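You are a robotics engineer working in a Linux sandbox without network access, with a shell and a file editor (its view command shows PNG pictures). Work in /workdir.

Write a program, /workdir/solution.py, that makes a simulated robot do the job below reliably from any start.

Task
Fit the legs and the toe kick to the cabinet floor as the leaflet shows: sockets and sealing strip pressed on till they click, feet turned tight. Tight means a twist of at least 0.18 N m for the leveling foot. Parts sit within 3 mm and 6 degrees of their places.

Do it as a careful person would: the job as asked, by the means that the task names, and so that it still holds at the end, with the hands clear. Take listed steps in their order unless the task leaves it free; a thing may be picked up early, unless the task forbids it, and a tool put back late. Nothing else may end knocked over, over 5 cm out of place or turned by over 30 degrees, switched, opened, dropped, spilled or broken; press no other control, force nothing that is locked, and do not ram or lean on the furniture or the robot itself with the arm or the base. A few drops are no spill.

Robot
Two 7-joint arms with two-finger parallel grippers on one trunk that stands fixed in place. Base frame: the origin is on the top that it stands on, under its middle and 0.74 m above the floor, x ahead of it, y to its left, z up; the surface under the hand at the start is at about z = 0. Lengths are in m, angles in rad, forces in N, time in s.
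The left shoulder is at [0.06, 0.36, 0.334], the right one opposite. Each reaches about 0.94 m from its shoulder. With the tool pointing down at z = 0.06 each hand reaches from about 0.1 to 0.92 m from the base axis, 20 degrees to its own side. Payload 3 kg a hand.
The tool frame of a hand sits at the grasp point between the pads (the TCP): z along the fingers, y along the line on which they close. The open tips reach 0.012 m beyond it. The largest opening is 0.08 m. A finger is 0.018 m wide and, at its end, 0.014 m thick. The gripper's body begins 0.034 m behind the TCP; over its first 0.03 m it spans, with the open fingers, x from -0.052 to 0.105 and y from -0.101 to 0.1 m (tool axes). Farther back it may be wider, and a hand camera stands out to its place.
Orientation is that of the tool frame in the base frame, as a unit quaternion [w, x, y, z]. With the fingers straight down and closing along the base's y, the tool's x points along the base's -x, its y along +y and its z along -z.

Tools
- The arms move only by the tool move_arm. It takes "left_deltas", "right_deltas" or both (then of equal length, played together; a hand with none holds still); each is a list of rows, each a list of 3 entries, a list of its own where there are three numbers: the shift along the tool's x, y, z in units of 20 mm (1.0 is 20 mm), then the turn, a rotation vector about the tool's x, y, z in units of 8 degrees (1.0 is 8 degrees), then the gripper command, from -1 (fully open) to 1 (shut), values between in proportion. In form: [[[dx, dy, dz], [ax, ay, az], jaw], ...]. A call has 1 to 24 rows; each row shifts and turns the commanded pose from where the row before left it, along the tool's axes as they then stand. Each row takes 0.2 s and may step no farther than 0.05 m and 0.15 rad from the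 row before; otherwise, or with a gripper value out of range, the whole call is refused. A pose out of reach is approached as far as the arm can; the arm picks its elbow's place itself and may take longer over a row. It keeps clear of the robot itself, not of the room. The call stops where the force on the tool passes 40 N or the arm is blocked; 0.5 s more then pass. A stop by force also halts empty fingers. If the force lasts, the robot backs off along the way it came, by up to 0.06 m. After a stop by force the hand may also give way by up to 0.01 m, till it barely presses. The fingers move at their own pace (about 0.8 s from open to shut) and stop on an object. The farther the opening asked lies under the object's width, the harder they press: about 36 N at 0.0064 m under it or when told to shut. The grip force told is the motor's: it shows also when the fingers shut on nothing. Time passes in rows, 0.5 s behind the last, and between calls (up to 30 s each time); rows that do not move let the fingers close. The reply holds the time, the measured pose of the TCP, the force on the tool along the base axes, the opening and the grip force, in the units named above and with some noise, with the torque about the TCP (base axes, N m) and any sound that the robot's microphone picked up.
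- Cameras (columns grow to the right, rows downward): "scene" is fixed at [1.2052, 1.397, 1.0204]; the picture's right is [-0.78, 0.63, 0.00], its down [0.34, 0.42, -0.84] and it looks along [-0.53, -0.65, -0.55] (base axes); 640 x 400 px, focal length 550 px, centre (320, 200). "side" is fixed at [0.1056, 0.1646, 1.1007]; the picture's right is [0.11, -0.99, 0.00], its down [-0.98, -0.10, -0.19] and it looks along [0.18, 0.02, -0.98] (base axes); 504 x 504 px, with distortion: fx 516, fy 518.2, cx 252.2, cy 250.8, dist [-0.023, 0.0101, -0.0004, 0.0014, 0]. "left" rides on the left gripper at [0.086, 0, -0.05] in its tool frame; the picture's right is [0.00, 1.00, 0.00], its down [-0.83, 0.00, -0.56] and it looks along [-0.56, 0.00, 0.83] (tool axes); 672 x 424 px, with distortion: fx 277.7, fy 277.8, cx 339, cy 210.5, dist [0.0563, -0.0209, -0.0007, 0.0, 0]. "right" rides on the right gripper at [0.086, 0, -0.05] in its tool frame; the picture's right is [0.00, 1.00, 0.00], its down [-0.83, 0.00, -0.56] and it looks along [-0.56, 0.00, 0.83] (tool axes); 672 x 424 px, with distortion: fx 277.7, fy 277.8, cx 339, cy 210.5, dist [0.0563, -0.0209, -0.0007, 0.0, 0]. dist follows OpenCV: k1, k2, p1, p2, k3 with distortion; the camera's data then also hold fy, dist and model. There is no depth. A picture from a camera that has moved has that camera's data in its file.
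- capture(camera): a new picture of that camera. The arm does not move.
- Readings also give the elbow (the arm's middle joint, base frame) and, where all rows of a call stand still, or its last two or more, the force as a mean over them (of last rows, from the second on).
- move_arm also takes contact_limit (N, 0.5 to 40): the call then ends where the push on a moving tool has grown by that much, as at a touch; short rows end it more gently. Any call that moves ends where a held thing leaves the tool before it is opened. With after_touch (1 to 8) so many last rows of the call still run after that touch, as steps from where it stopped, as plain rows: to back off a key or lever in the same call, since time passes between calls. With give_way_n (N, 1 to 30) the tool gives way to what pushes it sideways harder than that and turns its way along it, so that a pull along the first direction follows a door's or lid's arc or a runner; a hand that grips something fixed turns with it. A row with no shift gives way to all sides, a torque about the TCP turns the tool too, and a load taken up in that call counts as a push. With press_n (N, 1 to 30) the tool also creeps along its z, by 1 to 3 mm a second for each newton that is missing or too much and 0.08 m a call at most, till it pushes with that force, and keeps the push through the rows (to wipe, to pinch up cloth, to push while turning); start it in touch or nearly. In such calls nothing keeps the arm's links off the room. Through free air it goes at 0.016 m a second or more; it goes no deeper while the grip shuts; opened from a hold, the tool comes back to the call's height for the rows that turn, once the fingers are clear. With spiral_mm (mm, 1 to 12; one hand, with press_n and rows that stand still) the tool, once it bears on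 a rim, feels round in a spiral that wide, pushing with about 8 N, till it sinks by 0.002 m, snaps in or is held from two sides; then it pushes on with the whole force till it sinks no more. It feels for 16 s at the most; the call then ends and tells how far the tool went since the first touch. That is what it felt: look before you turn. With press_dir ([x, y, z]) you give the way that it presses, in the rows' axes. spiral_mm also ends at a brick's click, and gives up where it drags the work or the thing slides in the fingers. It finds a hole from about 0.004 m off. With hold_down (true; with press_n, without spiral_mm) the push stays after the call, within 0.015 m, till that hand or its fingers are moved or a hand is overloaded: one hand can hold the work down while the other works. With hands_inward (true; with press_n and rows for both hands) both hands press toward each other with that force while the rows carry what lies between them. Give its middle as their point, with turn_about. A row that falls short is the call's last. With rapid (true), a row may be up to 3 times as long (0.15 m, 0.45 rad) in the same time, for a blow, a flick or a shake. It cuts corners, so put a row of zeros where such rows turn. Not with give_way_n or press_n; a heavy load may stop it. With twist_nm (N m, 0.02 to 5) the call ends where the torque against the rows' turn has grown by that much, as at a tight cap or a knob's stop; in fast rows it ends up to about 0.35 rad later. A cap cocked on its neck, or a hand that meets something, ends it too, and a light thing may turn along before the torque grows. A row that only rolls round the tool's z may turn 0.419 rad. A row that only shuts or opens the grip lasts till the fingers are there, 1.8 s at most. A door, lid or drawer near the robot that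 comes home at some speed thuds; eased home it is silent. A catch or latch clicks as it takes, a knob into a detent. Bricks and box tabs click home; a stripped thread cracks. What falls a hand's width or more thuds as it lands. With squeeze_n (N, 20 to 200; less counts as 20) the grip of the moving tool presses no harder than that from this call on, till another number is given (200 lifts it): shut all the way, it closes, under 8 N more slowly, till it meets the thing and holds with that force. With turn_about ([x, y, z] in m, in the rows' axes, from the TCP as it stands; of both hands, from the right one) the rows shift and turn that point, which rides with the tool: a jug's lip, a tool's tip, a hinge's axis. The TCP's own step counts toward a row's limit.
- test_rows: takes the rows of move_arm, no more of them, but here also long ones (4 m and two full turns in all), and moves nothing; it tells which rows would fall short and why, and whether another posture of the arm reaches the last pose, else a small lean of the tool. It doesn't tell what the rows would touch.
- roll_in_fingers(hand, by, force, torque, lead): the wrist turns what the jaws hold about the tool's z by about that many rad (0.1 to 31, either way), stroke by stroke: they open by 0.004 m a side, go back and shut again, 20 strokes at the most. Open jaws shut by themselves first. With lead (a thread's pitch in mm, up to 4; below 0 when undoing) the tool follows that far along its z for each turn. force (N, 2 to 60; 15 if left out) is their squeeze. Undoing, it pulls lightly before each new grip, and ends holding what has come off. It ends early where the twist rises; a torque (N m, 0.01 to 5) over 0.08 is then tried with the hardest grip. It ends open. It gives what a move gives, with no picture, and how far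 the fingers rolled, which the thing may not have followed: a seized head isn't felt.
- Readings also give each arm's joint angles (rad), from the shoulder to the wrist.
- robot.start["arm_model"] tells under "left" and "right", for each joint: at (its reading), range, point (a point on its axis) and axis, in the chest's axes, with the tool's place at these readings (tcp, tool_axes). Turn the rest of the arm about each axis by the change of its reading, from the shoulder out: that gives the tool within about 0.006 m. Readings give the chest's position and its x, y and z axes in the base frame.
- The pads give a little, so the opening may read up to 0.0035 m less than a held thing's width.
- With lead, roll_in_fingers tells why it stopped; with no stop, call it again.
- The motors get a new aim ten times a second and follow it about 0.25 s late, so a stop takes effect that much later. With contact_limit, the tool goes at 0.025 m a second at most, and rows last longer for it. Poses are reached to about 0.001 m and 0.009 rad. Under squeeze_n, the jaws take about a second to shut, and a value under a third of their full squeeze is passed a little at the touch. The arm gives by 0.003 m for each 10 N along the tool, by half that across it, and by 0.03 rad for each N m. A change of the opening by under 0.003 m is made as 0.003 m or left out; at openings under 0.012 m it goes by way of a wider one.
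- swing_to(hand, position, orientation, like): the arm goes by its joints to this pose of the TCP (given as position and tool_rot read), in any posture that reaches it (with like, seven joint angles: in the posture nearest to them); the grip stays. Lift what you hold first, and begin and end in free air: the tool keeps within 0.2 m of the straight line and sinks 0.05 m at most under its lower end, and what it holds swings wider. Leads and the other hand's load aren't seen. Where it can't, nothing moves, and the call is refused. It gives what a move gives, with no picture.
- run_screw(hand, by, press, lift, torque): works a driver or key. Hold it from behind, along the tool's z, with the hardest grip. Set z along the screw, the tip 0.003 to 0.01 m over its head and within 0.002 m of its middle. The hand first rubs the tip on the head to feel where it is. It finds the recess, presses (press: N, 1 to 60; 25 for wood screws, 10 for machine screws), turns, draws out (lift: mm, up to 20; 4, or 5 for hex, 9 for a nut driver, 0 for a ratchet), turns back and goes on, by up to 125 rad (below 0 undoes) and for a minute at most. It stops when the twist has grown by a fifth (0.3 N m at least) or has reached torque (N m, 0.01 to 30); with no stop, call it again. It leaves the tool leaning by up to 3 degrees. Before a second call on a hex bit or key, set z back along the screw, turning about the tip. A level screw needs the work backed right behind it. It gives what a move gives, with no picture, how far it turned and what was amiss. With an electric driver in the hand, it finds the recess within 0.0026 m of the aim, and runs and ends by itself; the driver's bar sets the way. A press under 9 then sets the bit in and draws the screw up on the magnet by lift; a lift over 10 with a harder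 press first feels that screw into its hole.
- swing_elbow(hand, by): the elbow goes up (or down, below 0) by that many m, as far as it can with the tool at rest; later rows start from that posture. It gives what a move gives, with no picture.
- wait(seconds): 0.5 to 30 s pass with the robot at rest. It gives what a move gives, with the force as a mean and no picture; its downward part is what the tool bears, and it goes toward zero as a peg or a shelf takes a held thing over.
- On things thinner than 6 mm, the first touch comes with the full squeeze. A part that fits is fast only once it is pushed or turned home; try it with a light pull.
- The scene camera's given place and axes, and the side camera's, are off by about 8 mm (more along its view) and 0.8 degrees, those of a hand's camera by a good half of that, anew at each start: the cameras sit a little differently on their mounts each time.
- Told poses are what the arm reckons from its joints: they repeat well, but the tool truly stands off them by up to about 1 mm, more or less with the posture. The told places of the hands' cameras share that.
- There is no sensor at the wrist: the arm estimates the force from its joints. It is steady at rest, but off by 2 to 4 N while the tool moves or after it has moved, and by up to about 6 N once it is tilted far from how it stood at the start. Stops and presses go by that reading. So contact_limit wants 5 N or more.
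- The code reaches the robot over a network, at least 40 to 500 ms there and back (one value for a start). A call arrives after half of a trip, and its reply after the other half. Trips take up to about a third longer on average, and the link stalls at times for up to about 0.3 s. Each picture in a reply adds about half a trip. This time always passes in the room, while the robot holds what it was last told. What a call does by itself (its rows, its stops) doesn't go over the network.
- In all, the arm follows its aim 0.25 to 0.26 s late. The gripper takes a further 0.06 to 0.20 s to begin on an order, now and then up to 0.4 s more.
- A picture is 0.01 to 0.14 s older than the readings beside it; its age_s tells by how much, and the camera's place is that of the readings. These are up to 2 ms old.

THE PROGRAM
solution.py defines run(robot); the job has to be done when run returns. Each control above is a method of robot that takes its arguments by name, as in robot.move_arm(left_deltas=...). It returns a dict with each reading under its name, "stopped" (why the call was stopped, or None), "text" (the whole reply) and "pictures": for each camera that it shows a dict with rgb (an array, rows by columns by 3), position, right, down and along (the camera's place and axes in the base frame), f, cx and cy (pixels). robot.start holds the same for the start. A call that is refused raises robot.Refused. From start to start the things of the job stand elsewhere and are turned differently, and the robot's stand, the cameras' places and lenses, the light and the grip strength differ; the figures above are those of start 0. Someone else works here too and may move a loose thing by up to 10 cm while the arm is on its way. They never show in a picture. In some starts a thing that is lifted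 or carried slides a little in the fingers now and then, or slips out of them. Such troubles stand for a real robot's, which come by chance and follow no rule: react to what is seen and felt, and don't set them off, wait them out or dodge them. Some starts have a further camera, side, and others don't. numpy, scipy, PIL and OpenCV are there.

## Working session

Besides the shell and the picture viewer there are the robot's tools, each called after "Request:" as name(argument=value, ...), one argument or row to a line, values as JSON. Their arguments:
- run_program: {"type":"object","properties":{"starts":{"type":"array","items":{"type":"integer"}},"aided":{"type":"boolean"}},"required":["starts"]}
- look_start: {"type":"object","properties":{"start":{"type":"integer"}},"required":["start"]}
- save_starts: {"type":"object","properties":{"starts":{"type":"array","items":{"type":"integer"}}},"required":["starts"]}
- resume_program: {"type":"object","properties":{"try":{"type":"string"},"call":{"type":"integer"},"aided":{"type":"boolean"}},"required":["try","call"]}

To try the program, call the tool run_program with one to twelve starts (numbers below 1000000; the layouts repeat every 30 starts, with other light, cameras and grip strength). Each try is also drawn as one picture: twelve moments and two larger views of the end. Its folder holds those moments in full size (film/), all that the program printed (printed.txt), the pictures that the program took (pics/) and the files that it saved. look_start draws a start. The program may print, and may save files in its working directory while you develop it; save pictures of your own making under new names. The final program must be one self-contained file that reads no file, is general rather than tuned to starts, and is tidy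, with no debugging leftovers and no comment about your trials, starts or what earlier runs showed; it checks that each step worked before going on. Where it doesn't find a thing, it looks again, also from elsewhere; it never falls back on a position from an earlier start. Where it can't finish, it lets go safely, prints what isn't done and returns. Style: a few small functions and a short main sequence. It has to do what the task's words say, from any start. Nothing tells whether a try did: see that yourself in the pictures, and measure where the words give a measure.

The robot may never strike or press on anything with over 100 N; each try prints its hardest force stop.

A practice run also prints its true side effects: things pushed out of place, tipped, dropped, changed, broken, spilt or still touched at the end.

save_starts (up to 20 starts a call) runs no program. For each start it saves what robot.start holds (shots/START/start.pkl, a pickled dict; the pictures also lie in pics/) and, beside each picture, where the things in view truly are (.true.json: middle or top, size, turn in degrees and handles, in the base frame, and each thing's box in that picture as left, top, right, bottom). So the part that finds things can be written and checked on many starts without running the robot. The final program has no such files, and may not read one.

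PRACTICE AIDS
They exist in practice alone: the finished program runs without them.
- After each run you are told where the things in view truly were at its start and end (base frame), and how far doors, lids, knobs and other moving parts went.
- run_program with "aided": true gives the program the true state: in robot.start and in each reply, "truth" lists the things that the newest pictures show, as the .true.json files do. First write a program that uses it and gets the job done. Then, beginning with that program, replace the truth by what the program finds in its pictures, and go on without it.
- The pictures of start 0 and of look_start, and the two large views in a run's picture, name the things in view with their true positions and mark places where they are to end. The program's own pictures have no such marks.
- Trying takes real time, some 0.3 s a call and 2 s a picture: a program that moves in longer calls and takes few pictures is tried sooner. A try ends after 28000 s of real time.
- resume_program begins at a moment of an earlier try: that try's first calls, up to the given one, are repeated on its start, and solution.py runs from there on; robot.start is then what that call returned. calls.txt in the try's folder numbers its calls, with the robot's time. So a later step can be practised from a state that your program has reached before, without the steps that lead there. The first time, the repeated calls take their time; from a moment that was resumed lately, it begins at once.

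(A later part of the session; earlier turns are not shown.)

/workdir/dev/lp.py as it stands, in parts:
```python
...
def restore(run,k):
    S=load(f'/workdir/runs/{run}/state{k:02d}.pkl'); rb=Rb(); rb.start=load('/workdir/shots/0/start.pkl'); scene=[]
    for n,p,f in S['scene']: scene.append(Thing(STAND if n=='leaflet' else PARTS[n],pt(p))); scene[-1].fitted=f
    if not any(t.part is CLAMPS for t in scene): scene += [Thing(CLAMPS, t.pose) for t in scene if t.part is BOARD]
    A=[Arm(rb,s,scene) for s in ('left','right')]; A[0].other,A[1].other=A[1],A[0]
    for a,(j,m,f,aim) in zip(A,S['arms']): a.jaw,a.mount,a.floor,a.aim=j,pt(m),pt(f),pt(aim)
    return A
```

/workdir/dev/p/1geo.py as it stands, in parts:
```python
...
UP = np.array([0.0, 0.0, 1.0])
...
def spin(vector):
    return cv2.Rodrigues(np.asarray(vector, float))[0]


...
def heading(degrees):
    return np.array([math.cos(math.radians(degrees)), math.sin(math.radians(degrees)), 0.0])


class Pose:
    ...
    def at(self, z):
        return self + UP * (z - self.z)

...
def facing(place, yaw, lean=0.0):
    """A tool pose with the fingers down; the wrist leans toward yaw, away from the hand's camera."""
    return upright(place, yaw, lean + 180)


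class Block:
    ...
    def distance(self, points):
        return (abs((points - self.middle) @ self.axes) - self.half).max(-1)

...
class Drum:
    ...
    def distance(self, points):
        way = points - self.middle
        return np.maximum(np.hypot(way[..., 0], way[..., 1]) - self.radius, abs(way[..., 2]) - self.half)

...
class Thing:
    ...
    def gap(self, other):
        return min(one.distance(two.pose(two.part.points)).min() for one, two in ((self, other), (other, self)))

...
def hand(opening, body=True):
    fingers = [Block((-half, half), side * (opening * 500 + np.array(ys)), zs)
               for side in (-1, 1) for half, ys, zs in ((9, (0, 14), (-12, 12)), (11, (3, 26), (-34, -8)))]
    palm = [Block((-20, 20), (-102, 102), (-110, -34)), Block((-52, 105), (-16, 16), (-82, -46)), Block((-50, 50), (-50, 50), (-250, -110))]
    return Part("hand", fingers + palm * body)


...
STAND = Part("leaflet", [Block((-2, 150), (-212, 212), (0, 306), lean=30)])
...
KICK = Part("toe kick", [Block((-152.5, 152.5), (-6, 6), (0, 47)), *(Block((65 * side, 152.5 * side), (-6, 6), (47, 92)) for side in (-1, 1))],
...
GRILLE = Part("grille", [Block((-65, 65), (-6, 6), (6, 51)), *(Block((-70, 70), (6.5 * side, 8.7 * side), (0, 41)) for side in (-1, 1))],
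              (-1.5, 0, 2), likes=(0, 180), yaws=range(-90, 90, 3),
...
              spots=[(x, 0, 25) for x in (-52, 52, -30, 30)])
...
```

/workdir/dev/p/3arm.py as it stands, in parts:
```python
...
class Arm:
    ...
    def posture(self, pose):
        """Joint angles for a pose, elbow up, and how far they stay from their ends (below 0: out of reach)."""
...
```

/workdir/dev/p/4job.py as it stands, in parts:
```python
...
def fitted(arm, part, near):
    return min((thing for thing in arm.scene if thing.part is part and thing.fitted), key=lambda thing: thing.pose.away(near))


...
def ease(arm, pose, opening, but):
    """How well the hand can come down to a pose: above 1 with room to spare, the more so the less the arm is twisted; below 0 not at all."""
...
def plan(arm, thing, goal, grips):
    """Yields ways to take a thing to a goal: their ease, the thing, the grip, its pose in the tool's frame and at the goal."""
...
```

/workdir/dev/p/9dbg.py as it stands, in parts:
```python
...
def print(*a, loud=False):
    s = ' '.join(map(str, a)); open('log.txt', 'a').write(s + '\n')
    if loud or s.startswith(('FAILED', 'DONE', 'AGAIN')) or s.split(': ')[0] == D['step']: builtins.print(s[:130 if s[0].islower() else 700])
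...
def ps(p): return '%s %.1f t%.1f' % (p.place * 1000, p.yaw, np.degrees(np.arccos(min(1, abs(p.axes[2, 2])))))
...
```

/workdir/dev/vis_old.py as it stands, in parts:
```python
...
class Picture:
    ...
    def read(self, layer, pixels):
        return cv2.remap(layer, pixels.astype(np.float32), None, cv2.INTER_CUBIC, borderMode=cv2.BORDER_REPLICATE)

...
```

```bash
cd /workdir/dev; cat p/1geo.py
```

```text
"""Fits the legs and the toe kick to the cabinet floor. Shapes are given in mm, all else in m and degrees."""
import contextlib
import functools
import itertools
import math

import cv2
import numpy as np
from scipy.spatial.transform import Rotation

UP = np.array([0.0, 0.0, 1.0])


class Trouble(Exception):
    """A step did not go as it should."""


# ---- Poses and shapes ----

def spin(vector):
    return cv2.Rodrigues(np.asarray(vector, float))[0]


def turn_of(matrix):
    return Rotation.from_matrix(matrix).as_rotvec()


def heading(degrees):
    return np.array([math.cos(math.radians(degrees)), math.sin(math.radians(degrees)), 0.0])


class Pose:
    def __init__(self, place, axes=np.eye(3)):
        self.place, self.axes = np.array(place, float), axes
        self.z, self.yaw = self.place[2], math.degrees(math.atan2(-axes[0, 1], axes[1, 1]))
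        self.tilt = math.degrees(math.atan2(math.hypot(*axes[:2, 2]), axes[2, 2]))

    def __call__(self, points):
        return self.place + np.asarray(points) @ self.axes.T

    def __matmul__(self, inner):
        return Pose(self(inner.place), self.axes @ inner.axes)

    def __add__(self, shift):
        return Pose(self.place + shift, self.axes)

    def at(self, z):
        return self + UP * (z - self.z)

    def inverse(self):
        return Pose(-self.place @ self.axes, self.axes.T)

    def nudged(self, change):
        return self @ Pose(change[:3], spin(change[3:6]))

    def away(self, other):
        return np.linalg.norm(self.place - other.place)


def upright(place=(0, 0, 0), yaw=0.0, lean=0.0):
    return Pose(place, spin(UP * math.radians(yaw)) @ spin([0, math.radians(lean), 0]))


def facing(place, yaw, lean=0.0):
    """A tool pose with the fingers down; the wrist leans toward yaw, away from the hand's camera."""
    return upright(place, yaw, lean + 180)


class Block:
    """A box between the given bounds, which may lean toward x."""

    def __init__(self, xs, ys, zs, lean=0):
        bounds = np.array([xs, ys, zs]) / 1000
        self.axes = upright(lean=lean).axes
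        self.middle, self.half = self.axes @ bounds.mean(1), np.ptp(bounds, axis=1) / 2

    def distance(self, points):
        return (abs((points - self.middle) @ self.axes) - self.half).max(-1)

    def edges(self, eye):
        """Rows of a point on an edge, the edge's direction and a point on its inner side."""
        rows = []
        for axis, first, second in itertools.product(range(3), (-1, 1), (-1, 1)):
            count = min(math.ceil(self.half[axis] / 0.001), 5 + int(self.half[axis] / 0.003))
            rows += [(np.roll([(2 * i + 1) / count - 1, first, second], axis) * self.half, axis) for i in range(count)]
        return np.array([[*self.middle + self.axes @ out, *self.axes[:, axis], *self.middle] for out, axis in rows])


class Drum:
    """An upright cylinder."""

    def __init__(self, width, zs, x=0, y=0):
        self.middle, self.radius, self.half = np.array([x, y, np.mean(zs)]) / 1000, width / 2000, np.ptp(zs) / 2000

    def distance(self, points):
        way = points - self.middle
        return np.maximum(np.hypot(way[..., 0], way[..., 1]) - self.radius, abs(way[..., 2]) - self.half)

    def edges(self, eye):
        way = eye - self.middle
        bearing = math.degrees(math.atan2(way[1], way[0]))
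        spread = math.degrees(math.acos(self.radius / max(self.radius, np.hypot(*way[:2]))))
        rows = [(heading(angle), z, heading(angle + 90)) for angle in range(0, 360, 10) for z in {-self.half, self.half}]
        rows += [(heading(bearing + side), z, UP) for side in (-spread, spread) for z in np.arange(0.001 - self.half, self.half, 0.003)]
        return np.array([[*self.middle + out * self.radius + UP * z, *along, *self.middle] for out, z, along in rows])


class Part:
    """A shape with what it takes to see and to hold it.

    tint: the mix of red, green and blue in which it stands out; mouth: the dark opening in its top; rest: its height
    as it is laid out; sunk: how much of it may be hidden as it stands; likes: the turns that leave it the same;
    yaws: the turns to search; grips: the tool's pose on it, the width held and the opening to come with;
    spots: where to take it when it has fallen."""

    def __init__(self, name, solids, tint=(-1, 0, 0), mouth=None, rest=0.0, sunk=-1.0, likes=(0,), yaws=(0,), grips=(), spots=()):
        self.name, self.solids, self.tint, self.mouth, self.rest = name, solids, np.float32(tint), mouth, rest
        self.sunk, self.likes, self.yaws, self.grips, self.spots = sunk, likes, yaws, grips, np.array(spots) / 1000
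        self.points = np.vstack([[*solid.edges(UP)[:, :3], solid.middle] for solid in solids])
        self.middle = (self.points.min(0) + self.points.max(0)) / 2

    def distance(self, points):
        return np.min([solid.distance(points) for solid in self.solids], 0)

    def outline(self, eye):
        """Rows of point and direction of the edges that stand out, seen from the eye, with the part on their left."""
        rows = np.vstack([solid.edges(eye) for solid in self.solids])
        sight = (eye - rows[:, :3]) / np.linalg.norm(eye - rows[:, :3], axis=1, keepdims=True)
        steps = np.outer((-1, 1), np.geomspace(0.0005, 0.2, 40)).reshape(-1, 1, 1)
        rows = rows[self.distance(rows[:, :3] + steps * sight).min(0) > -0.00005]
        if self.mouth and eye[2] > self.mouth.middle[2]:
            rim = self.mouth.edges(eye)
            rim[:, 6:] += (rim[:, :3] - rim[:, 6:]) * 2 * (self.tint.sum() > 0)
            rows = np.vstack([rows, rim])
        left = (np.cross(rows[:, 3:6], rows[:, 6:] - rows[:, :3]) * (eye - rows[:, :3])).sum(1, keepdims=True)
        return np.c_[rows[:, :3], rows[:, 3:6] * np.sign(left)]


class Thing:
    def __init__(self, part, pose, fitted=False, fallen=False):
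        self.part, self.pose, self.fitted, self.fallen = part, pose, fitted, fallen
        self.nudges = itertools.cycle([0, 0, *(heading(angle) * 0.001 for angle in (180, 0, 270, 90))])

    def heights(self):
        return self.pose(self.part.points)[:, 2]

    def distance(self, points):
        return self.part.distance(self.pose.inverse()(points))

    def gap(self, other):
        return min(one.distance(two.pose(two.part.points)).min() for one, two in ((self, other), (other, self)))

    def room(self, others=()):
        """How near it comes to the table and to other things."""
        return min([self.heights().min(), *map(self.gap, others)])


@functools.cache
def hand(opening, body=True):
    fingers = [Block((-half, half), side * (opening * 500 + np.array(ys)), zs)
               for side in (-1, 1) for half, ys, zs in ((9, (0, 14), (-12, 12)), (11, (3, 26), (-34, -8)))]
    palm = [Block((-20, 20), (-102, 102), (-110, -34)), Block((-52, 105), (-16, 16), (-82, -46)), Block((-50, 50), (-50, 50), (-250, -110))]
    return Part("hand", fingers + palm * body)


ROUND = np.arange(0, 360, 7.5)
LEANS = (0, 15, 30)
LIES = [upright(lean=lean) @ upright(yaw=90) for lean in (0, 35, 60, 90, 105, 140, 180, -90)]
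FRONT_LEGS = [upright((0.08, -0.1, 0)), upright((0.08, 0.1, 0))]
LEGS = [FRONT_LEGS[0], upright((-0.08, -0.1, 0)), FRONT_LEGS[1], upright((-0.08, 0.1, 0))]
KICK_PLACE = upright((0.123, 0, 0), 90)
HOLE = Part("hole", [Drum(15, (0, 0))])
HOLES = Part("cabinet floor", [Drum(15, (0, 0), *leg.place[:2] * 1000) for leg in LEGS], rest=0.018, yaws=range(-90, 90, 2))
BOARD = Part("board", [Block((-124, 146), (-153, 153), (-18, 0))])
CLAMPS = Part("clamps", [Block((-30, 35), (135 * side, 180 * side), (-18, 8)) for side in (-1, 1)])
RACK = Part("rack", [Block((-36, 36), (-36, 36), (0, 15))])
LEAFLET = Part("leaflet", [Block((0, 3), (-210, 210), (6, 303), lean=30)], (0, 0, 1), yaws=np.arange(-30, 30, 1.5))
STAND = Part("leaflet", [Block((-2, 150), (-212, 212), (0, 306), lean=30)])
SOCKET = Part("socket", [Drum(48, (0, 5)), Drum(38, (5, 26.6)), Drum(14, (-12, 0))], mouth=Drum(28.6, (25, 25)), rest=0.015, sunk=-0.0001, likes=ROUND,
              grips=[(facing((0, 0, 0.022), 0, lean), 0.038, 0.054) for lean in LEANS], spots=[(0, 0, z) for z in (16, 22, 2.5)])
TUBE = Part("tube", [Drum(27.4, (0, 75))], (-1.5, 0, 1), Drum(22, (74.4, 74.4)), sunk=0.045, likes=ROUND,
            grips=[(facing((0, 0, 0.06), 0, lean), 0.028, 0.046) for lean in LEANS], spots=[(0, 0, z) for z in (37, 60, 15)])
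CLIP = Part("clip", [Drum(36.3, (0, 16)), Block((17, 34.3), (-2.5, 2.5), (0, 16)), Block((34.3, 37.5), (-8, 8), (0, 17))], (0, 0, 1),
            Drum(28.4, (16, 16)), yaws=range(0, 360, 10),
            grips=[(facing((x, 0, 0.019), yaw, lean), width, width + 0.011) for lean in (*LEANS, 45, 60) for x, width, yaws in
                   ((0.0098, 0.056, (-90, 90)), (0, 0.037, (0, 25, -25, 50, -50, 130, -130))) for yaw in yaws], spots=[(0, 0, 8), (10, 0, 8), (36, 0, 8), (10, 0, 19)])
FOOT = Part("foot", [Drum(53.3, (25, 37)), Drum(20, (0, 25))], (-1.5, 0, 1), rest=0.003, sunk=0.0249, likes=ROUND,
            grips=[(facing((0, 0, 0.035), 0, lean), 0.054, 0.064) for lean in (12, 0, 24)], spots=[(0, 0, z) for z in (31, 12, 35)])
KICK = Part("toe kick", [Block((-152.5, 152.5), (-6, 6), (0, 47)), *(Block((65 * side, 152.5 * side), (-6, 6), (47, 92)) for side in (-1, 1))],
            (-1.5, 0, 1), yaws=np.arange(-90, 90, 1.5), grips=[(facing((-0.073, 0, 0.088), 0), 0.012, 0.04)], spots=[(x, 0, 23) for x in (10, 40)])
GRILLE = Part("grille", [Block((-65, 65), (-6, 6), (6, 51)), *(Block((-70, 70), (6.5 * side, 8.7 * side), (0, 41)) for side in (-1, 1))],
              (-1.5, 0, 2), likes=(0, 180), yaws=range(-90, 90, 3),
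              grips=[(facing((x, 0, 0.044), yaw), 0.017, 0.04 + abs(yaw) / 2000) for yaw in (0, -20, 20, -40, 40) for x in (0, -0.025, 0.025)],
              spots=[(x, 0, 25) for x in (-52, 52, -30, 30)])
STRIP = Part("sealing strip", [Block((-155, 155), (-8.7, 8.7), (0, 11))], (-2, 0, 2), rest=0.012, likes=(0, 180), yaws=np.arange(-90, 90, 1.5),
             grips=[(facing((0, 0, 0.013), 0), 0.017, 0.04)], spots=[(x, 0, 5) for x in (-70, 70, -110, 110)])
FLAT = KICK, GRILLE, STRIP
```

```bash
cd /workdir/dev; cat p/2see.py; cat exp1.py
```

```text
# ---- Seeing ----

GROUND = np.vstack([np.dstack(np.meshgrid(np.arange(0.05, 0.66, 0.004), np.arange(-0.3, 0.67, 0.004), [z])) for z in (0.01, 0.025, 0.04)])


def sample(layer, pixels):
    return cv2.remap(layer, pixels.astype(np.float32), None, cv2.INTER_CUBIC, borderMode=cv2.BORDER_REPLICATE).clip(0)


class Picture:
    """A hand camera's picture. Its hues, in which grey parts stand out from wood even in the shade, serve to find fallen things."""

    def __init__(self, shot, tool, mount, covers, held, hues):
        self.tool, self.eye, self.covers, self.held = tool, tool @ mount, covers, held
        self.lens = np.array([shot["f"], shot.get("fy", shot["f"])]), np.array([shot["cx"], shot["cy"]]), shot.get("dist", np.zeros(5))
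        self.rgb = cv2.GaussianBlur(shot["rgb"].astype(np.float32), (0, 0), 0.7)
        self.hues = 120 * ((self.rgb + 6) / (self.rgb.mean(2, keepdims=True) + 6)) ** 2
        self.layers = [self.hues, self.rgb] if hues else [self.rgb]

    def pixels(self, points):
        focal, centre, (k1, k2, p1, p2, _) = self.lens
        seen = self.eye.inverse()(points)
        x, y = np.clip(seen[..., :2] / np.maximum(seen[..., 2:], 1e-3), -1.5, 1.5).T
        square = x * x + y * y
        bend = 1 + k1 * square + k2 * square ** 2 + 2 * p1 * y + 2 * p2 * x
        return np.array([x * bend + p2 * square, y * bend + p1 * square]).T * focal + centre

    def holds(self, pixels):
        return (abs(pixels / self.rgb.shape[1::-1] - 0.5) < 0.49).all(-1)

    def outline(self, part, pose):
        """The part's outline as far as it is in the picture and not hidden."""
        edges = part.outline(pose.inverse()(self.eye.place))
        points = pose(edges[:, :3])
        sight = np.linspace(self.eye.place, points, 90)
        shown = self.holds(self.pixels(points)) & ((edges[:, 2] > part.sunk) | (part is self.held or pose.tilt > 15))
        for cover in self.covers:
            shown &= (cover.distance(sight).min(0) > 0.0015) | (cover.part.name == part.name)
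        return edges[shown]

    def crossings(self, part, edges, pose, reach):
        """Where the picture's edges cross the part's, the normals there and how distinct they are (0 to 1)."""
        pixels = self.pixels(pose(edges[:, :3]))
        along = self.pixels(pose(edges[:, :3] + 1e-4 * edges[:, 3:])) - pixels
        inward = along[:, ::-1] * [1, -1] / (np.linalg.norm(along, axis=1, keepdims=True) + 1e-12)
        steps = np.arange(-reach - 1, reach + 1.1, 0.5)
        colours = np.array([sample(layer, pixels[:, None] + steps[:, None] * inward[:, None]) for layer in self.layers])
        change = (colours[:, :, 2:] - colours[:, :, :-2]) / (colours.mean((2, 3), keepdims=True) + 20)
        rise = (change @ part.tint).max(0)
        if part is self.held:
            rise = np.maximum(rise, 0.4 * np.linalg.norm(change[-1], axis=2))
        before, peak, after = rise[:, :-2], rise[:, 1:-1], rise[:, 2:]
        merit = np.where((peak >= before) & (peak >= after), peak, 0) * np.exp(-0.5 * (steps[2:-2] / reach) ** 2)
        best = np.arange(len(edges)), merit.argmax(1)
        offset = steps[2:-2][best[1]] + 0.25 * (before - after)[best] / np.minimum((before + after - 2 * peak)[best], -1e-6)
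        return pixels + np.clip(offset, -reach, reach)[:, None] * inward, inward, np.clip(merit[best] / 0.06, 0, 1)

    def slopes(self, part, ground):
        """How the part's tint rises along x and y on a level grid of points."""
        pixels = self.pixels(ground)
        view = cv2.GaussianBlur(sample(self.layers[0], pixels), (0, 0), 0.6)
        slope = np.dstack([cv2.Sobel(view @ part.tint, -1, *way) / 8 / (view.mean(2) + 20) for way in ((0, 1), (1, 0))])
        return self.holds(pixels)[..., None] * slope / np.hypot(np.linalg.norm(slope, axis=2, keepdims=True), 0.05)


def peaks(scores):
    """The cells that beat all round them, the best first."""
    return sorted(np.argwhere((scores == cv2.dilate(scores, np.ones((9, 9)))) & (scores > 0)), key=lambda peak: -scores[tuple(peak)])


def search(part, pictures, middle, reach, lie, yaws):
    """The likeliest poses, within reach of a point, of a part that lies in a given way and is turned by one of the yaws."""
    up = lie.axes[2]
    edges = part.outline(up * 1000)
    edges = edges[(abs(edges[:, 3:] @ up) < 0.99) & (part.distance(edges[:, :3] + up * 0.001) > 0.0002)]
    points, inwards = lie(edges[:, :3]), np.cross(UP, edges[:, 3:] @ lie.axes.T)
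    size = np.linalg.norm(points[:, :2], axis=1).max()
    grain, levels = max(0.002, size / 60), np.round(points[:, 2] / 0.004) * 0.004
    rim, half = math.ceil(size / grain) + 1, math.ceil(reach / grain)
    ticks = np.arange(-half - rim, half + rim + 1) * grain
    ground = np.dstack(np.meshgrid(ticks, ticks, [0.0], indexing="ij")) + middle
    slopes = {z: sum(picture.slopes(part, ground + UP * z) for picture in pictures) for z in set(levels)}
    scores = np.zeros((len(yaws), 2 * half + 1, 2 * half + 1), np.float32)
    for score, turn in zip(scores, (upright(yaw=yaw) for yaw in yaws)):
        for point, inward, z in zip(turn(points), np.float32(turn(inwards)), levels):
            i, j = np.round(point[:2] / grain).astype(int) + rim
            score += slopes[z][i:i + 2 * half + 1, j:j + 2 * half + 1] @ inward[:2]
    return [upright(ground[i + rim, j + rim], yaws[scores[:, i, j].argmax()]) @ lie for i, j in peaks(scores.max(0))[:10]]


def settle(part, views, count, reaches=(6, 4, 2.5, 1.5)):
    """So many numbers with which the part's outline fits all views(numbers), pairs of picture and pose,
    and the share of the outline that is then seen in its place."""
    numbers = np.zeros(count)
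    for reach in reaches:
        outlines = [picture.outline(part, pose) for picture, pose in views(numbers)]
        if sum(map(len, outlines)) < 12:
            return numbers, 0.0
        found = [picture.crossings(part, edges, pose, reach) for (picture, pose), edges in zip(views(numbers), outlines) if len(edges)]
        pixels, inward, weight = map(np.concatenate, zip(*found))

        def misses(numbers):
            drawn = np.vstack([picture.pixels(pose(edges[:, :3])) for (picture, pose), edges in zip(views(numbers), outlines)])
            return ((drawn - pixels) * inward).sum(1)
        for _ in range(3):
            miss = misses(numbers)
            rates = np.array([misses(numbers + step) - miss for step in np.eye(count) * 1e-6]).T / 1e-6
            trust = weight / (1 + (4 * miss / reach) ** 2)
            numbers -= np.linalg.solve(rates.T * trust @ rates + 100 * np.eye(count), rates.T * trust @ miss)
    return numbers, np.mean(weight * (abs(misses(numbers)) < 1))


def fit(part, pictures, pose, free=(0, 1), frame=None, **options):
    """The pose that fits the pictures best, changed along and about the free axes of its own or another frame, and how well (0 to 1)."""
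    ways, frame = np.eye(6)[[*free, *[5] * (len(part.yaws) > 1)]], frame or pose
    inner = frame.inverse() @ pose
    change, share = settle(part, lambda change: [(picture, frame.nudged(change @ ways) @ inner) for picture in pictures], len(ways), **options)
    return frame.nudged(change @ ways) @ inner, share


def sightings(part, pictures, middle, reach, free=(0, 1), least=0.55):
    """Poses of the part near a point, the surest first."""
    found = [fit(part, pictures, pose, free) for picture in pictures for pose in search(part, [picture], middle, reach, upright(), part.yaws)]
    return [pose for pose, share in sorted(found, key=lambda pair: -pair[1]) if share > least]


def greyness(pictures, known):
    """How far each point of the GROUND stands out as grey in all the pictures that show it; known things do not count."""
    views = [(picture, picture.pixels(GROUND)) for picture in pictures]
    greys = np.sort([np.where(picture.holds(pixels), sample(picture.hues, pixels) @ (-1, 0, 1), np.inf) for picture, pixels in views], axis=0)
    counts = np.isfinite(greys[1]) & (np.min([thing.distance(GROUND) for thing in known], 0) > 0.004)
    return np.where(counts, greys[0] - np.median(greys[0, counts]), 0).clip(0)


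def strays(before, now):
    """Places where the greyness has grown, the likeliest first."""
    growth = np.max(np.split((now - cv2.dilate(before, np.ones((3, 3)))).clip(0), 3), 0)
    return [GROUND[i, j] + UP * 0.015 for i, j in peaks(cv2.GaussianBlur(growth ** 2, (0, 0), 2.5))]


def mouth_first(pose, pictures, mouth, wall, height):
    """Of a pose and its reverse, the one in which the opening looks darker than the wall; all three are heights on the part."""
    def closed(pose):
        shades = [sample(picture.rgb, picture.pixels(pose([[UP * mouth, UP * wall]]))).mean(2)[0] for picture in pictures
                  if (pose.inverse()(picture.eye.place)[2] - mouth) * np.sign(mouth - wall) > 0.045]
        return np.median([inner / outer for inner, outer in shades] or [0.7])
    return min((pose, pose @ upright(UP * height, lean=180)), key=closed)


def channels_first(kick, pictures):
    """The toe kick's pose with its y on the side of the channels, which show as light marks on the dark face."""
    face = np.array([(x * side, 6, z) for x in range(80, 120, 2) for side in (-1, 1) for z in range(30, 65, 5)]) / 1000

    def marked(pose):
        shades = [sample(picture.rgb, picture.pixels(pose(face))[None]).mean(2) for picture in pictures if pose.inverse()(picture.eye.place)[1] > 0.025]
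        return max((shade.std() / shade.mean() for shade in shades), default=0.15)
    return max((kick, kick @ upright(yaw=180)), key=marked)


def right_way(part, pose, pictures):
    """Settles what the outline leaves open about a part's pose."""
    if part is KICK:
        return channels_first(pose, pictures)
    mouths = {TUBE: (0.075, 0.03, 0.075), STRIP: (0, 0.011, 0.011)}
    return mouth_first(pose, pictures, *mouths[part]) if part in mouths else pose


def lying(part, pictures, point, known):
    """A part as it has fallen near a point among known things, and how well it fits; it leans only where that fits clearly better."""
    def best(found, count):
        return sorted(found, key=lambda pair: -pair[1] * (Thing(part, pair[0]).room(known) > -0.004))[:count]
    size = np.linalg.norm(part.points - part.middle, axis=1).max()
    lies, yaws = [lie @ Pose(-part.middle) for lie in LIES], np.arange(0, 360, min(7.5, 0.3 / size))
    level = best([fit(part, pictures, pose, (0, 1, 2, 5), upright(pose.place)) for lie in lies for top in (0, 0.017)
                  for pose in search(part, pictures, point * (1, 1, 0) + UP * (top - Thing(part, lie).room()), size + 0.01, lie, yaws)[:2]], 6)
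    leaning = best([fit(part, pictures, pose, range(5), reaches=(15, 12, 9, 6, 4, 2.5, 1.5)[skip:]) for pose, _ in level for skip in (0, 3)], 1)
    pose, share = leaning[0] if leaning[0][1] > level[0][1] + 0.08 else level[0]
    return Thing(part, right_way(part, pose, pictures), fallen=True), share

import os, random
_steps = steps
START = int(os.getcwd().split('start')[-1]); RND = random.Random(START + SEED); T0 = time.time()
class Enough(BaseException): pass
def fall(arm, way):
    rows = [[(way @ arm.aim.axes / 0.02).tolist(), [0, 0, 0], -1] for i in range(3)]
    print('DROP', arm.held.part.name, ps(arm.pose @ arm.grasp), way * 1000, 'real %.0f' % (time.time() - T0)); DROPS[arm.held.part.name] -= 1
    arm.jaw = -1
    with contextlib.suppress(Trouble): arm.play(rows, None); arm.move(arm.aim + UP * 0.03)
    arm.grip(0); raise Trouble('dropped')
_offer = offer
def offer(arm, goal, aside, target=None):
    if DROPS.get(arm.held.part.name, 0) > 0: SKIP[0] -= 1
    if DROPS.get(arm.held.part.name, 0) > 0 and SKIP[0] < 0:
        end = goal @ arm.grasp.inverse() + aside
        if RND.random() < LIFT: fall(arm, UP * 0.008)
        f = RND.uniform(0.1, 0.9); a = arm.aim; _sw = arm.swing; log = []
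        def sw(pose, joints):
            way = (pose.place - arm.aim.place) * (1, 1, 0); n = np.linalg.norm(way)
            j = arm.joints * (1 - f) + joints * f; _sw(arm.forward(j)[0], j); fall(arm, way / n * RND.uniform(0.01, 0.03))
        arm.swing = sw
        try: arm.travel(end)
        finally: del arm.swing
        fall(arm, UP * 0)
    return _offer(arm, goal, aside, target)
_look = Arm.look
def look_(arm, *a):
    if time.time() - T0 > LIMIT: raise Enough()
    return _look(arm, *a)
Arm.look = look_
_run = run
def run(robot):
    try: _run(robot)
    except Enough: print('FAILED time is up')
KIND, SKIP = KINDS.get(START, (None, 0)); DROPS = {KIND: 1}; SKIP = [SKIP]
if KIND == 'spiral':
    old = Thing.__init__
    def init(self, *a, **k):
        old(self, *a, **k)
        if self.part in (SOCKET, TUBE, CLIP, FOOT): self.nudges = itertools.chain([heading(RND.uniform(0, 360)) * RND.uniform(0.0015, 0.003)], self.nudges)
    Thing.__init__ = init
```

```bash
cd /workdir; awk '/^STEP 28/{f=1} f' runs/076_start14/log.txt | cut -c1-260 | head -70; sed -n 700,712p runs/076_start14/calls.txt | cut -c1-200; nproc
```

```text
STEP 28 fit_grille call 702 real 2416 cpu 208
   pick  [590.  564.7  44. ] -117.4 t0.0 w 0.017 ease 1.03 to -90 ease 1.04
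    #707 move_arm ['stopped in row 6 (left hand): the force on the tool passed its limit at 40 N (the readings are from after the stop); the commanded pose is now the measured one']
fit_grille: the left arm stopped: stopped in row 6 (left hand): the force on the tool passed its limit at 40 N (the readings are from after the stop); the commanded pose is now the measured one
    grille [589.7 564.9   0. ] 22.5 t0.0 TRUE [0.591, 0.566, 0.025] y22.0 t0 z[0.0, 0.051]
    {'socket': 0, 'tube': 0, 'clip': 0, 'grille': 1}
   pick  [589.7 564.9  44. ] -117.5 t0.0 w 0.017 ease 1.02 to -90 ease 1.04
    #722 move_arm ['stopped in row 6 (left hand): the force on the tool passed its limit at 40 N (the readings are from after the stop); the commanded pose is now the measured one']
fit_grille: the left arm stopped: stopped in row 6 (left hand): the force on the tool passed its limit at 40 N (the readings are from after the stop); the commanded pose is now the measured one
    grille [589.9 564.8   0. ] 22.4 t0.0 TRUE [0.591, 0.566, 0.025] y22.0 t0 z[0.0, 0.051]
    {'socket': 0, 'tube': 0, 'clip': 0, 'grille': 1}
   pick  [613.1 574.3  44. ] -117.6 t0.0 w 0.017 ease 1.04 to -90 ease 1.04
   p68 take grille 0.52 d [1.1 1.6 0. ] [0.  0.  0.8] -> [591.  566.4   0. ] 23.1 t0.0 TRUE [0.591, 0.566, 0.025] y22.0 t0 z[0.0, 0.051]
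    grip 16.1 44.3
   p69 held grille 0.64 d [-0.1 -2.3 -0.6] [-0. -0.  0.] -> [429.1 193.  143.4] -90.4 t0.2 TRUE [0.43, 0.194, 0.17] y90.0 t1 z[0.144, 0.195]
   p69 offer toe kick 0.77 d [-1.   0.3  0. ] [0.  0.  0.1] -> [464.3 195.4  18. ] 90.0 t0.0 TRUE [0.461, 0.195, 0.064] y-90.0 t0 z[0.018, 0.11]
    sink -1.1 off [ 0.7 -0.1 -1.1] f [-2.3  0.2 16.3]
STEP 29 check_kick call 765 real 2714 cpu 264
STEP 30 fit_strip call 773 real 2739 cpu 265
   pick  [ 379.6 -215.3   25. ] -0.1 t0.0 w 0.017 ease 1.03 to 90 ease 1.04
   p72 take sealing strip 1.00 d [-1.1 -0.2  0. ] [0. 0. 0.] -> [ 378.4 -215.5   12. ] -0.1 t0.0 
    grip 16.4 44.2
DROP sealing strip [472.6 -27.9 218.7] 43.3 t0.3 [ 3.8 17.9  0. ] real 2769
    #784 move_arm ['heard: thud']
    grip 0.0 34.6
fit_strip: dropped
   p78 strays [[526.0, -12.0], [538.0, -60.0], [230.0, 336.0], [514.0, 44.0]]
   p83 lying sealing strip 5 views at [526. -12.  25.] 0.48 [523.6 -32.4   7. ] axis [9.7 2.4 0. ] tilt 90 
    {'foot': 0, 'toe kick': 0, 'sealing strip': 0}
fit_strip: no sealing strip lies where it can be taken
   p89 strays [[526.0, -12.0], [50.0, -280.0], [230.0, 336.0], [558.0, -144.0]]
   p94 lying sealing strip 5 views at [526. -12.  25.] 0.42 [527.3 -26.9  25.2] axis [-9.7 -2.3 -0. ] tilt 90 
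    #845 move_arm ["right hand out of reach, approached as far as the arm can: row 2 (row 2: the arm would meet the robot's body; short by 0.016 m and 0.0 rad)"]
    REFUSED swing_to it found no way there; nothing moved
    #852 move_arm ["right hand out of reach, approached as far as the arm can: row 6 (row 6: the arm would meet the robot's body; short by 0.01 m and 0.087 rad)"]
   p95 lying sealing strip 1 views at [  50. -280.   25.] 0.52 [ -31.8 -296.9   91.7] axis [ 6.7 -0.1 -7.4] tilt 138 
    sealing strip [ -31.8 -296.9   91.7] -121.3 t42.5 
    {'foot': 0, 'toe kick': 0, 'sealing strip': 1}
   hand_over cpu 362
   pick FALLEN [  -9.  -232.1  110. ] 60.1 t35.5 w 0.017 ease 1.04 to -120 ease 1.04
    REFUSED swing_to it found no way there; nothing moved
    #861 move_arm ["left hand out of reach, approached as far as the arm can: row 3 (row 3: the arm would meet the robot's body; short by 0.029 m and 0.087 rad)"]
fit_strip: the left arm stopped: out of reach
   p101 strays [[526.0, -8.0], [50.0, -280.0], [538.0, -60.0], [230.0, 332.0]]
   p106 lying sealing strip 5 views at [526.  -8.  25.] 0.55 [545.  -64.3   9.2] axis [-7.8 -1.8  6. ] tilt 53 
    sealing strip [545.  -64.3   9.2] -77.6 t53.2 
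    {'foot': 0, 'toe kick': 0, 'sealing strip': 1}
   drag cpu 407
    sink 0.6 off [ 0.4 -0.5  0.6] f [ 0.2 -1.9  8.9]
   p111 lying sealing strip 5 views at [584.  -90.2  12.4] 0.80 [549.2 -56.2  13.9] axis [ 5.4  1.9 -8.2] tilt 145 
   drag cpu 427
    sink -5.6 off [ 0.  -0.5 -5.6] f [ 1.8 -0.4  1.9]
FAILED time is up
700 1333.1 s swing_to
701 1333.3 s capture
702 1337.5 s swing_to
703 1340.1 s move_arm
704 1342.1 s move_arm
705 1346.3 s swing_to
706 1348.4 s move_arm
707 1350.2 s move_arm
708 1351.3 s move_arm
709 1353.8 s move_arm
710 1357.7 s swing_to
711 1357.9 s capture
712 1359.6 s swing_to
2
```

```bash
cd /workdir/runs/076_start14; ls; sed -n 1,16p log.txt | cut -c1-220; cd /workdir/dev; cat lp.py held.py | head -70
```

```text
calls.txt
film
film.png
log.txt
p001.pkl
p002.pkl
p003.pkl
p004.pkl
p005.pkl
p006.pkl
p007.pkl
p008.pkl
p009.pkl
p010.pkl
p011.pkl
p012.pkl
p013.pkl
p014.pkl
p015.pkl
p016.pkl
p017.pkl
p018.pkl
p019.pkl
p020.pkl
p021.pkl
p022.pkl
p023.pkl
p024.pkl
p025.pkl
p026.pkl
p027.pkl
p028.pkl
p029.pkl
p030.pkl
p031.pkl
p032.pkl
p033.pkl
p034.pkl
p035.pkl
p036.pkl
p037.pkl
p038.pkl
p039.pkl
p040.pkl
p041.pkl
p042.pkl
p043.pkl
p044.pkl
p045.pkl
p046.pkl
p047.pkl
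p048.pkl
p049.pkl
p050.pkl
p051.pkl
p052.pkl
p053.pkl
p054.pkl
p055.pkl
p056.pkl
p057.pkl
p058.pkl
p059.pkl
p060.pkl
p061.pkl
p062.pkl
p063.pkl
p064.pkl
p065.pkl
p066.pkl
p067.pkl
p068.pkl
p069.pkl
p070.pkl
p071.pkl
p072.pkl
p073.pkl
p074.pkl
p075.pkl
p076.pkl
p077.pkl
p078.pkl
p079.pkl
p080.pkl
p081.pkl
p082.pkl
p083.pkl
p084.pkl
p085.pkl
p086.pkl
p087.pkl
p088.pkl
p089.pkl
p090.pkl
p091.pkl
p092.pkl
p093.pkl
p094.pkl
p095.pkl
p096.pkl
p097.pkl
p098.pkl
p099.pkl
p100.pkl
p101.pkl
p102.pkl
p103.pkl
p104.pkl
p105.pkl
p106.pkl
p107.pkl
p108.pkl
p109.pkl
p110.pkl
p111.pkl
pics
printed.txt
solution.py
state00.pkl
state01.pkl
state02.pkl
state03.pkl
state04.pkl
state05.pkl
state06.pkl
state07.pkl
state08.pkl
state09.pkl
state10.pkl
state11.pkl
state12.pkl
state13.pkl
state14.pkl
state15.pkl
state16.pkl
state17.pkl
state18.pkl
state19.pkl
state20.pkl
state21.pkl
state22.pkl
state23.pkl
state24.pkl
state25.pkl
state26.pkl
state27.pkl
state28.pkl
state29.pkl
state30.pkl
STEP 0 size_up call 0 real 0 cpu 0
   p7 find_floor leaflet 0.83 d [-0.4  3.5  0. ] [0.  0.  0.5] -> [516.8 299.9   0. ] -5.8 t0.0 
   floor [342.9 194.8  18. ] -0.1 t0.0 [ 83.    0.6 -49.3]
   p13 strays []
    toe kick [ 379.9 -150.2    0. ] -0.2 t0.0 TRUE [0.38, -0.146, 0.046] y-180.0 t0 z[0.0, 0.092]
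    sealing strip [ 379.6 -215.3   12. ] -0.1 t0.0 
    {'foot': 4, 'toe kick': 1, 'sealing strip': 1}
STEP 1 size_up call 31 real 145 cpu 23
   p20 find_floor leaflet 0.89 d [-4.1 -2.4  0. ] [0.  0.  0.3] -> [515.4 300.3   0. ] -5.6 t0.0 
   floor [342.1 194.7  18. ] 0.0 t0.0 [ 92.   -4.3 -49.1]
   p27 strays []
    clip [330.9 622.8   0. ] 11.2 t0.0 TRUE [0.341, 0.626, 0.012] y-79.0 t0 z[0.0, 0.023]
    clip [254.8 612.6   0. ] 6.3 t0.0 TRUE [0.265, 0.615, 0.012] y-84.0 t0 z[0.0, 0.023]
    grille [590.  564.7   0. ] 22.6 t0.0 TRUE [0.591, 0.566, 0.025] y22.0 t0 z[0.0, 0.051]
    {'socket': 4, 'tube': 4, 'clip': 2, 'grille': 1}
STEP 2 fit_socket call 62 real 389 cpu 59
import pickle,glob,time,sys
exec(''.join(open(f).read() for f in sorted(glob.glob('/workdir/dev/p/[1-8]*.py'))))
np.set_printoptions(precision=2,suppress=True,linewidth=200)
PARTS={p.name:p for p in list(globals().values()) if isinstance(p,Part)}
def load(f): return pickle.load(open(f,'rb'))
def pt(t): return None if t is None else Pose(t[0],np.array(t[1]))
def ps(p): return '%s %.1f t%.1f' % (p.place * 1000, p.yaw, np.degrees(np.arccos(min(1, abs(p.axes[2, 2])))))
def pic(run,n,mount=None):
    h=load(glob.glob(f'/workdir/runs/{run}*/p{n:03d}.pkl')[0]); h['rgb']=cv2.imdecode(np.frombuffer(h['rgb'],np.uint8),1); T=Pose(h['tp'],h['tR'])
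    held=h['held'] and Thing(PARTS[h['held']],T@pt(h['grasp']))
    p=Picture(h,T,pt(h['mount']) if mount is None else mount,[Thing(hand(h['o'],False),T)]+([held] if held else []),held and held.part,False); p.truth=h['truth']; p.raw=h['rgb']; p.tool=T; p.h=h; return p
_s=open('/workdir/dev/ld.py').read(); exec(_s[_s.index('def draw'):_s.index('NAME=')])
def full(p,items=(),sc=1): return draw(p,items,sc,2000)
class Rb: pass
def restore(run,k):
    S=load(f'/workdir/runs/{run}/state{k:02d}.pkl'); rb=Rb(); rb.start=load('/workdir/shots/0/start.pkl'); scene=[]
    for n,p,f in S['scene']: scene.append(Thing(STAND if n=='leaflet' else PARTS[n],pt(p))); scene[-1].fitted=f
    if not any(t.part is CLAMPS for t in scene): scene += [Thing(CLAMPS, t.pose) for t in scene if t.part is BOARD]
    A=[Arm(rb,s,scene) for s in ('left','right')]; A[0].other,A[1].other=A[1],A[0]
    for a,(j,m,f,aim) in zip(A,S['arms']): a.jaw,a.mount,a.floor,a.aim=j,pt(m),pt(f),pt(aim)
    return A
exec(open('/workdir/dev/lp.py').read())
import re,os
def helds(part,pat='06[3-9]*',first=True):
    for f in sorted(glob.glob(f'/workdir/runs/{pat}/log.txt')):
        run=f.split('/')[-2]; L=open(f).read().split('\n')
        for i,l in enumerate(L):
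            if f'pick_up {part}' in l and 'grip' in L[i+1] and part in L[i+2] and '<genexpr>' in L[i+2]:
                n=int(re.search(r'p(\d+)',L[i+2]).group(1)); yield run+'/',n
def pic2(run,n): return pic(run.rstrip('/')+'/../'+run.rstrip('/'),n) if False else pic_(run,n)
def pic_(run,n):
    h=load(f'/workdir/runs/{run}p{n:03d}.pkl'); h['rgb']=cv2.imdecode(np.frombuffer(h['rgb'],np.uint8),1); T=Pose(h['tp'],h['tR'])
    held=h['held'] and Thing(PARTS[h['held']],T@pt(h['grasp']))
    p=Picture(h,T,pt(h['mount']),[Thing(hand(h['o'],False),T)]+([held] if held else []),held and held.part,False); p.truth=h['truth']; p.raw=h['rgb']; p.h=h; return p
```

View /workdir/runs/076_start14/film.png

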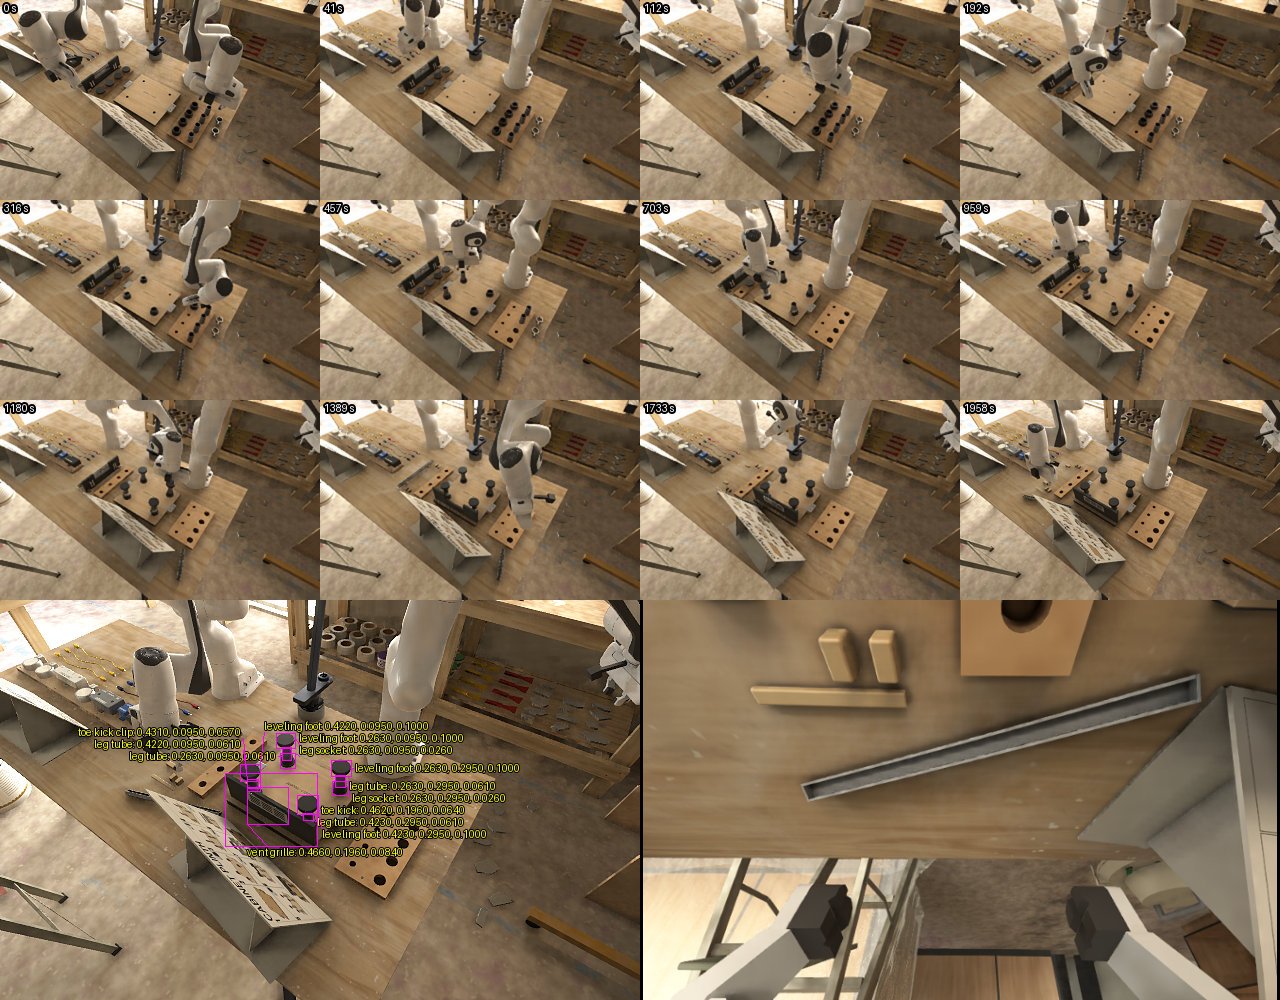

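```bash
cd /workdir/dev; cat > /tmp/a.py <<'E'
exec(open('/workdir/dev/held.py').read())
L,R=restore('076_start14',28)
st=[t for t in L.scene if t.part is STAND][0]; print(ps(st.pose))
g=[t for t in L.scene if t.part is GRILLE][0]
for tool in (facing((0.590,0.5647,0.044),-117.4),facing((0.6131,0.5743,0.044),-117.6)):
  look=tool+UP*0.07+heading(tool.yaw)*0.02
  for z in (0.044,0.114,0.14,0.16,0.2,0.25,0.3):
    p=look.at(z); j,room=L.posture(p)
    # links
    axes, shift = np.eye(3), np.array(L.robot.start["chest position"]); pts=[]
    for axis, point, angle in zip(L.model["axis"], L.model["point"], j - L.model["at"]):
        pts.append(axes @ point + shift); axes = axes @ spin(axis * angle); shift = pts[-1] - axes @ point
    print(z,'hand gap',round(Thing(hand(0.04),p).gap(st),3),j,round(room,2),'joint gaps',st.distance(np.array(pts))[3:], np.array(pts)[-1])
E
python3 /tmp/a.py; ls /workdir/runs/076_start14/film
```

```text
[515.45 300.29   0.  ] -5.6 t0.0
0.044 hand gap -0.017 [-0.34  0.53  0.    2.18  0.    0.43 -2.39] 0.85 joint gaps [0.5  0.16 0.16 0.04] [0.58 0.55 0.14]
0.114 hand gap -0.017 [-0.34  0.36  0.    2.21  0.    0.57 -2.39] 0.83 joint gaps [0.55 0.19 0.19 0.07] [0.58 0.55 0.21]
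0.14 hand gap -0.017 [-0.34  0.31  0.    2.21  0.    0.62 -2.39] 0.83 joint gaps [0.56 0.2  0.2  0.08] [0.58 0.55 0.24]
0.16 hand gap -0.015 [-0.34  0.27  0.    2.21  0.    0.67 -2.39] 0.83 joint gaps [0.58 0.21 0.21 0.09] [0.58 0.55 0.26]
0.2 hand gap -0.001 [-0.34  0.19  0.    2.19  0.    0.76 -2.39] 0.85 joint gaps [0.6  0.23 0.23 0.11] [0.58 0.55 0.3 ]
0.25 hand gap 0.018 [-0.34  0.11  0.    2.15  0.    0.88 -2.39] 0.88 joint gaps [0.62 0.26 0.26 0.14] [0.58 0.55 0.35]
0.3 hand gap 0.05 [-0.34  0.05  0.    2.09  0.    1.   -2.39] 0.94 joint gaps [0.64 0.28 0.28 0.16] [0.58 0.55 0.4 ]
0.044 hand gap -0.006 [-0.35  0.57  0.    2.09  0.    0.48 -2.4 ] 0.95 joint gaps [0.48 0.14 0.14 0.05] [0.6  0.56 0.14]
0.114 hand gap -0.005 [-0.35  0.42  0.    2.12  0.    0.61 -2.4 ] 0.92 joint gaps [0.53 0.17 0.17 0.05] [0.6  0.56 0.21]
0.14 hand gap -0.005 [-0.35  0.36  0.    2.12  0.    0.66 -2.4 ] 0.92 joint gaps [0.55 0.19 0.19 0.06] [0.6  0.56 0.24]
0.16 hand gap -0.005 [-0.35  0.33  0.    2.11  0.    0.7  -2.4 ] 0.92 joint gaps [0.56 0.2  0.2  0.07] [0.6  0.56 0.26]
0.2 hand gap -0.005 [-0.35  0.26  0.    2.1   0.    0.79 -2.4 ] 0.94 joint gaps [0.58 0.22 0.22 0.09] [0.6  0.56 0.3 ]
0.25 hand gap 0.014 [-0.35  0.18  0.    2.06  0.    0.9  -2.4 ] 0.98 joint gaps [0.6  0.24 0.24 0.12] [0.6  0.56 0.35]
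0.3 hand gap 0.05 [-0.35  0.12  0.    2.    0.    1.02 -2.4 ] 1.04 joint gaps [0.62 0.27 0.27 0.14] [0.6  0.56 0.4 ]
00_0s.png
01_41s.png
02_112s.png
03_192s.png
04_316s.png
05_457s.png
06_703s.png
07_959s.png
08_1180s.png
09_1389s.png
10_1733s.png
11_1958s.png
```

```bash
cd /workdir/dev; cat > /tmp/a.py <<'E'
exec(open('/workdir/dev/held.py').read())
L,R=restore('076_start14',28)
st=[t for t in L.scene if t.part is STAND][0]; print(ps(st.pose))
g=[t for t in L.scene if t.part is GRILLE][0]
print(ps(g.pose))
for o in plan(L,g,fitted(L,KICK,L.floor).pose+UP*0.041,GRILLE.grips): print(o[0],ps(o[2][0]),o[2][1:], ease(L,o[2][0],o[2][2],g))
for yaw in (-117.4,62.6):
  tool=facing((0.590,0.5647,0.044),yaw)
  for op in (0.04,0.06):
    print(yaw,op,ease(L,tool,op,g),[ (round(Thing(hand(op),p).gap(st),3)) for p in (tool,tool+UP*0.07,tool+UP*0.07+heading(yaw)*0.02)])
E
python3 /tmp/a.py
```

```text
[515.45 300.29   0.  ] -5.6 t0.0
[589.96 564.67   0.  ] 22.6 t0.0
0.3303885452275955 [566.89 555.05  44.  ] -17.4 t0.0 (0.017, 0.06) 0.3303885452275955
0.3234626247504443 [566.89 555.05  44.  ] 162.6 t0.0 (0.017, 0.06) 0.3234626247504443
1.028023164490309 [589.96 564.67  44.  ] 62.6 t0.0 (0.017, 0.06) 1.028023164490309
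-117.4 0.04 1.0232344574577545 [np.float64(0.002), np.float64(0.002), np.float64(-0.017)]
-117.4 0.06 1.0232344574577545 [np.float64(0.002), np.float64(0.002), np.float64(-0.017)]
62.6 0.04 1.0232345839650918 [np.float64(0.002), np.float64(0.002), np.float64(0.021)]
62.6 0.06 1.0232345839650918 [np.float64(0.002), np.float64(0.002), np.float64(0.021)]
```

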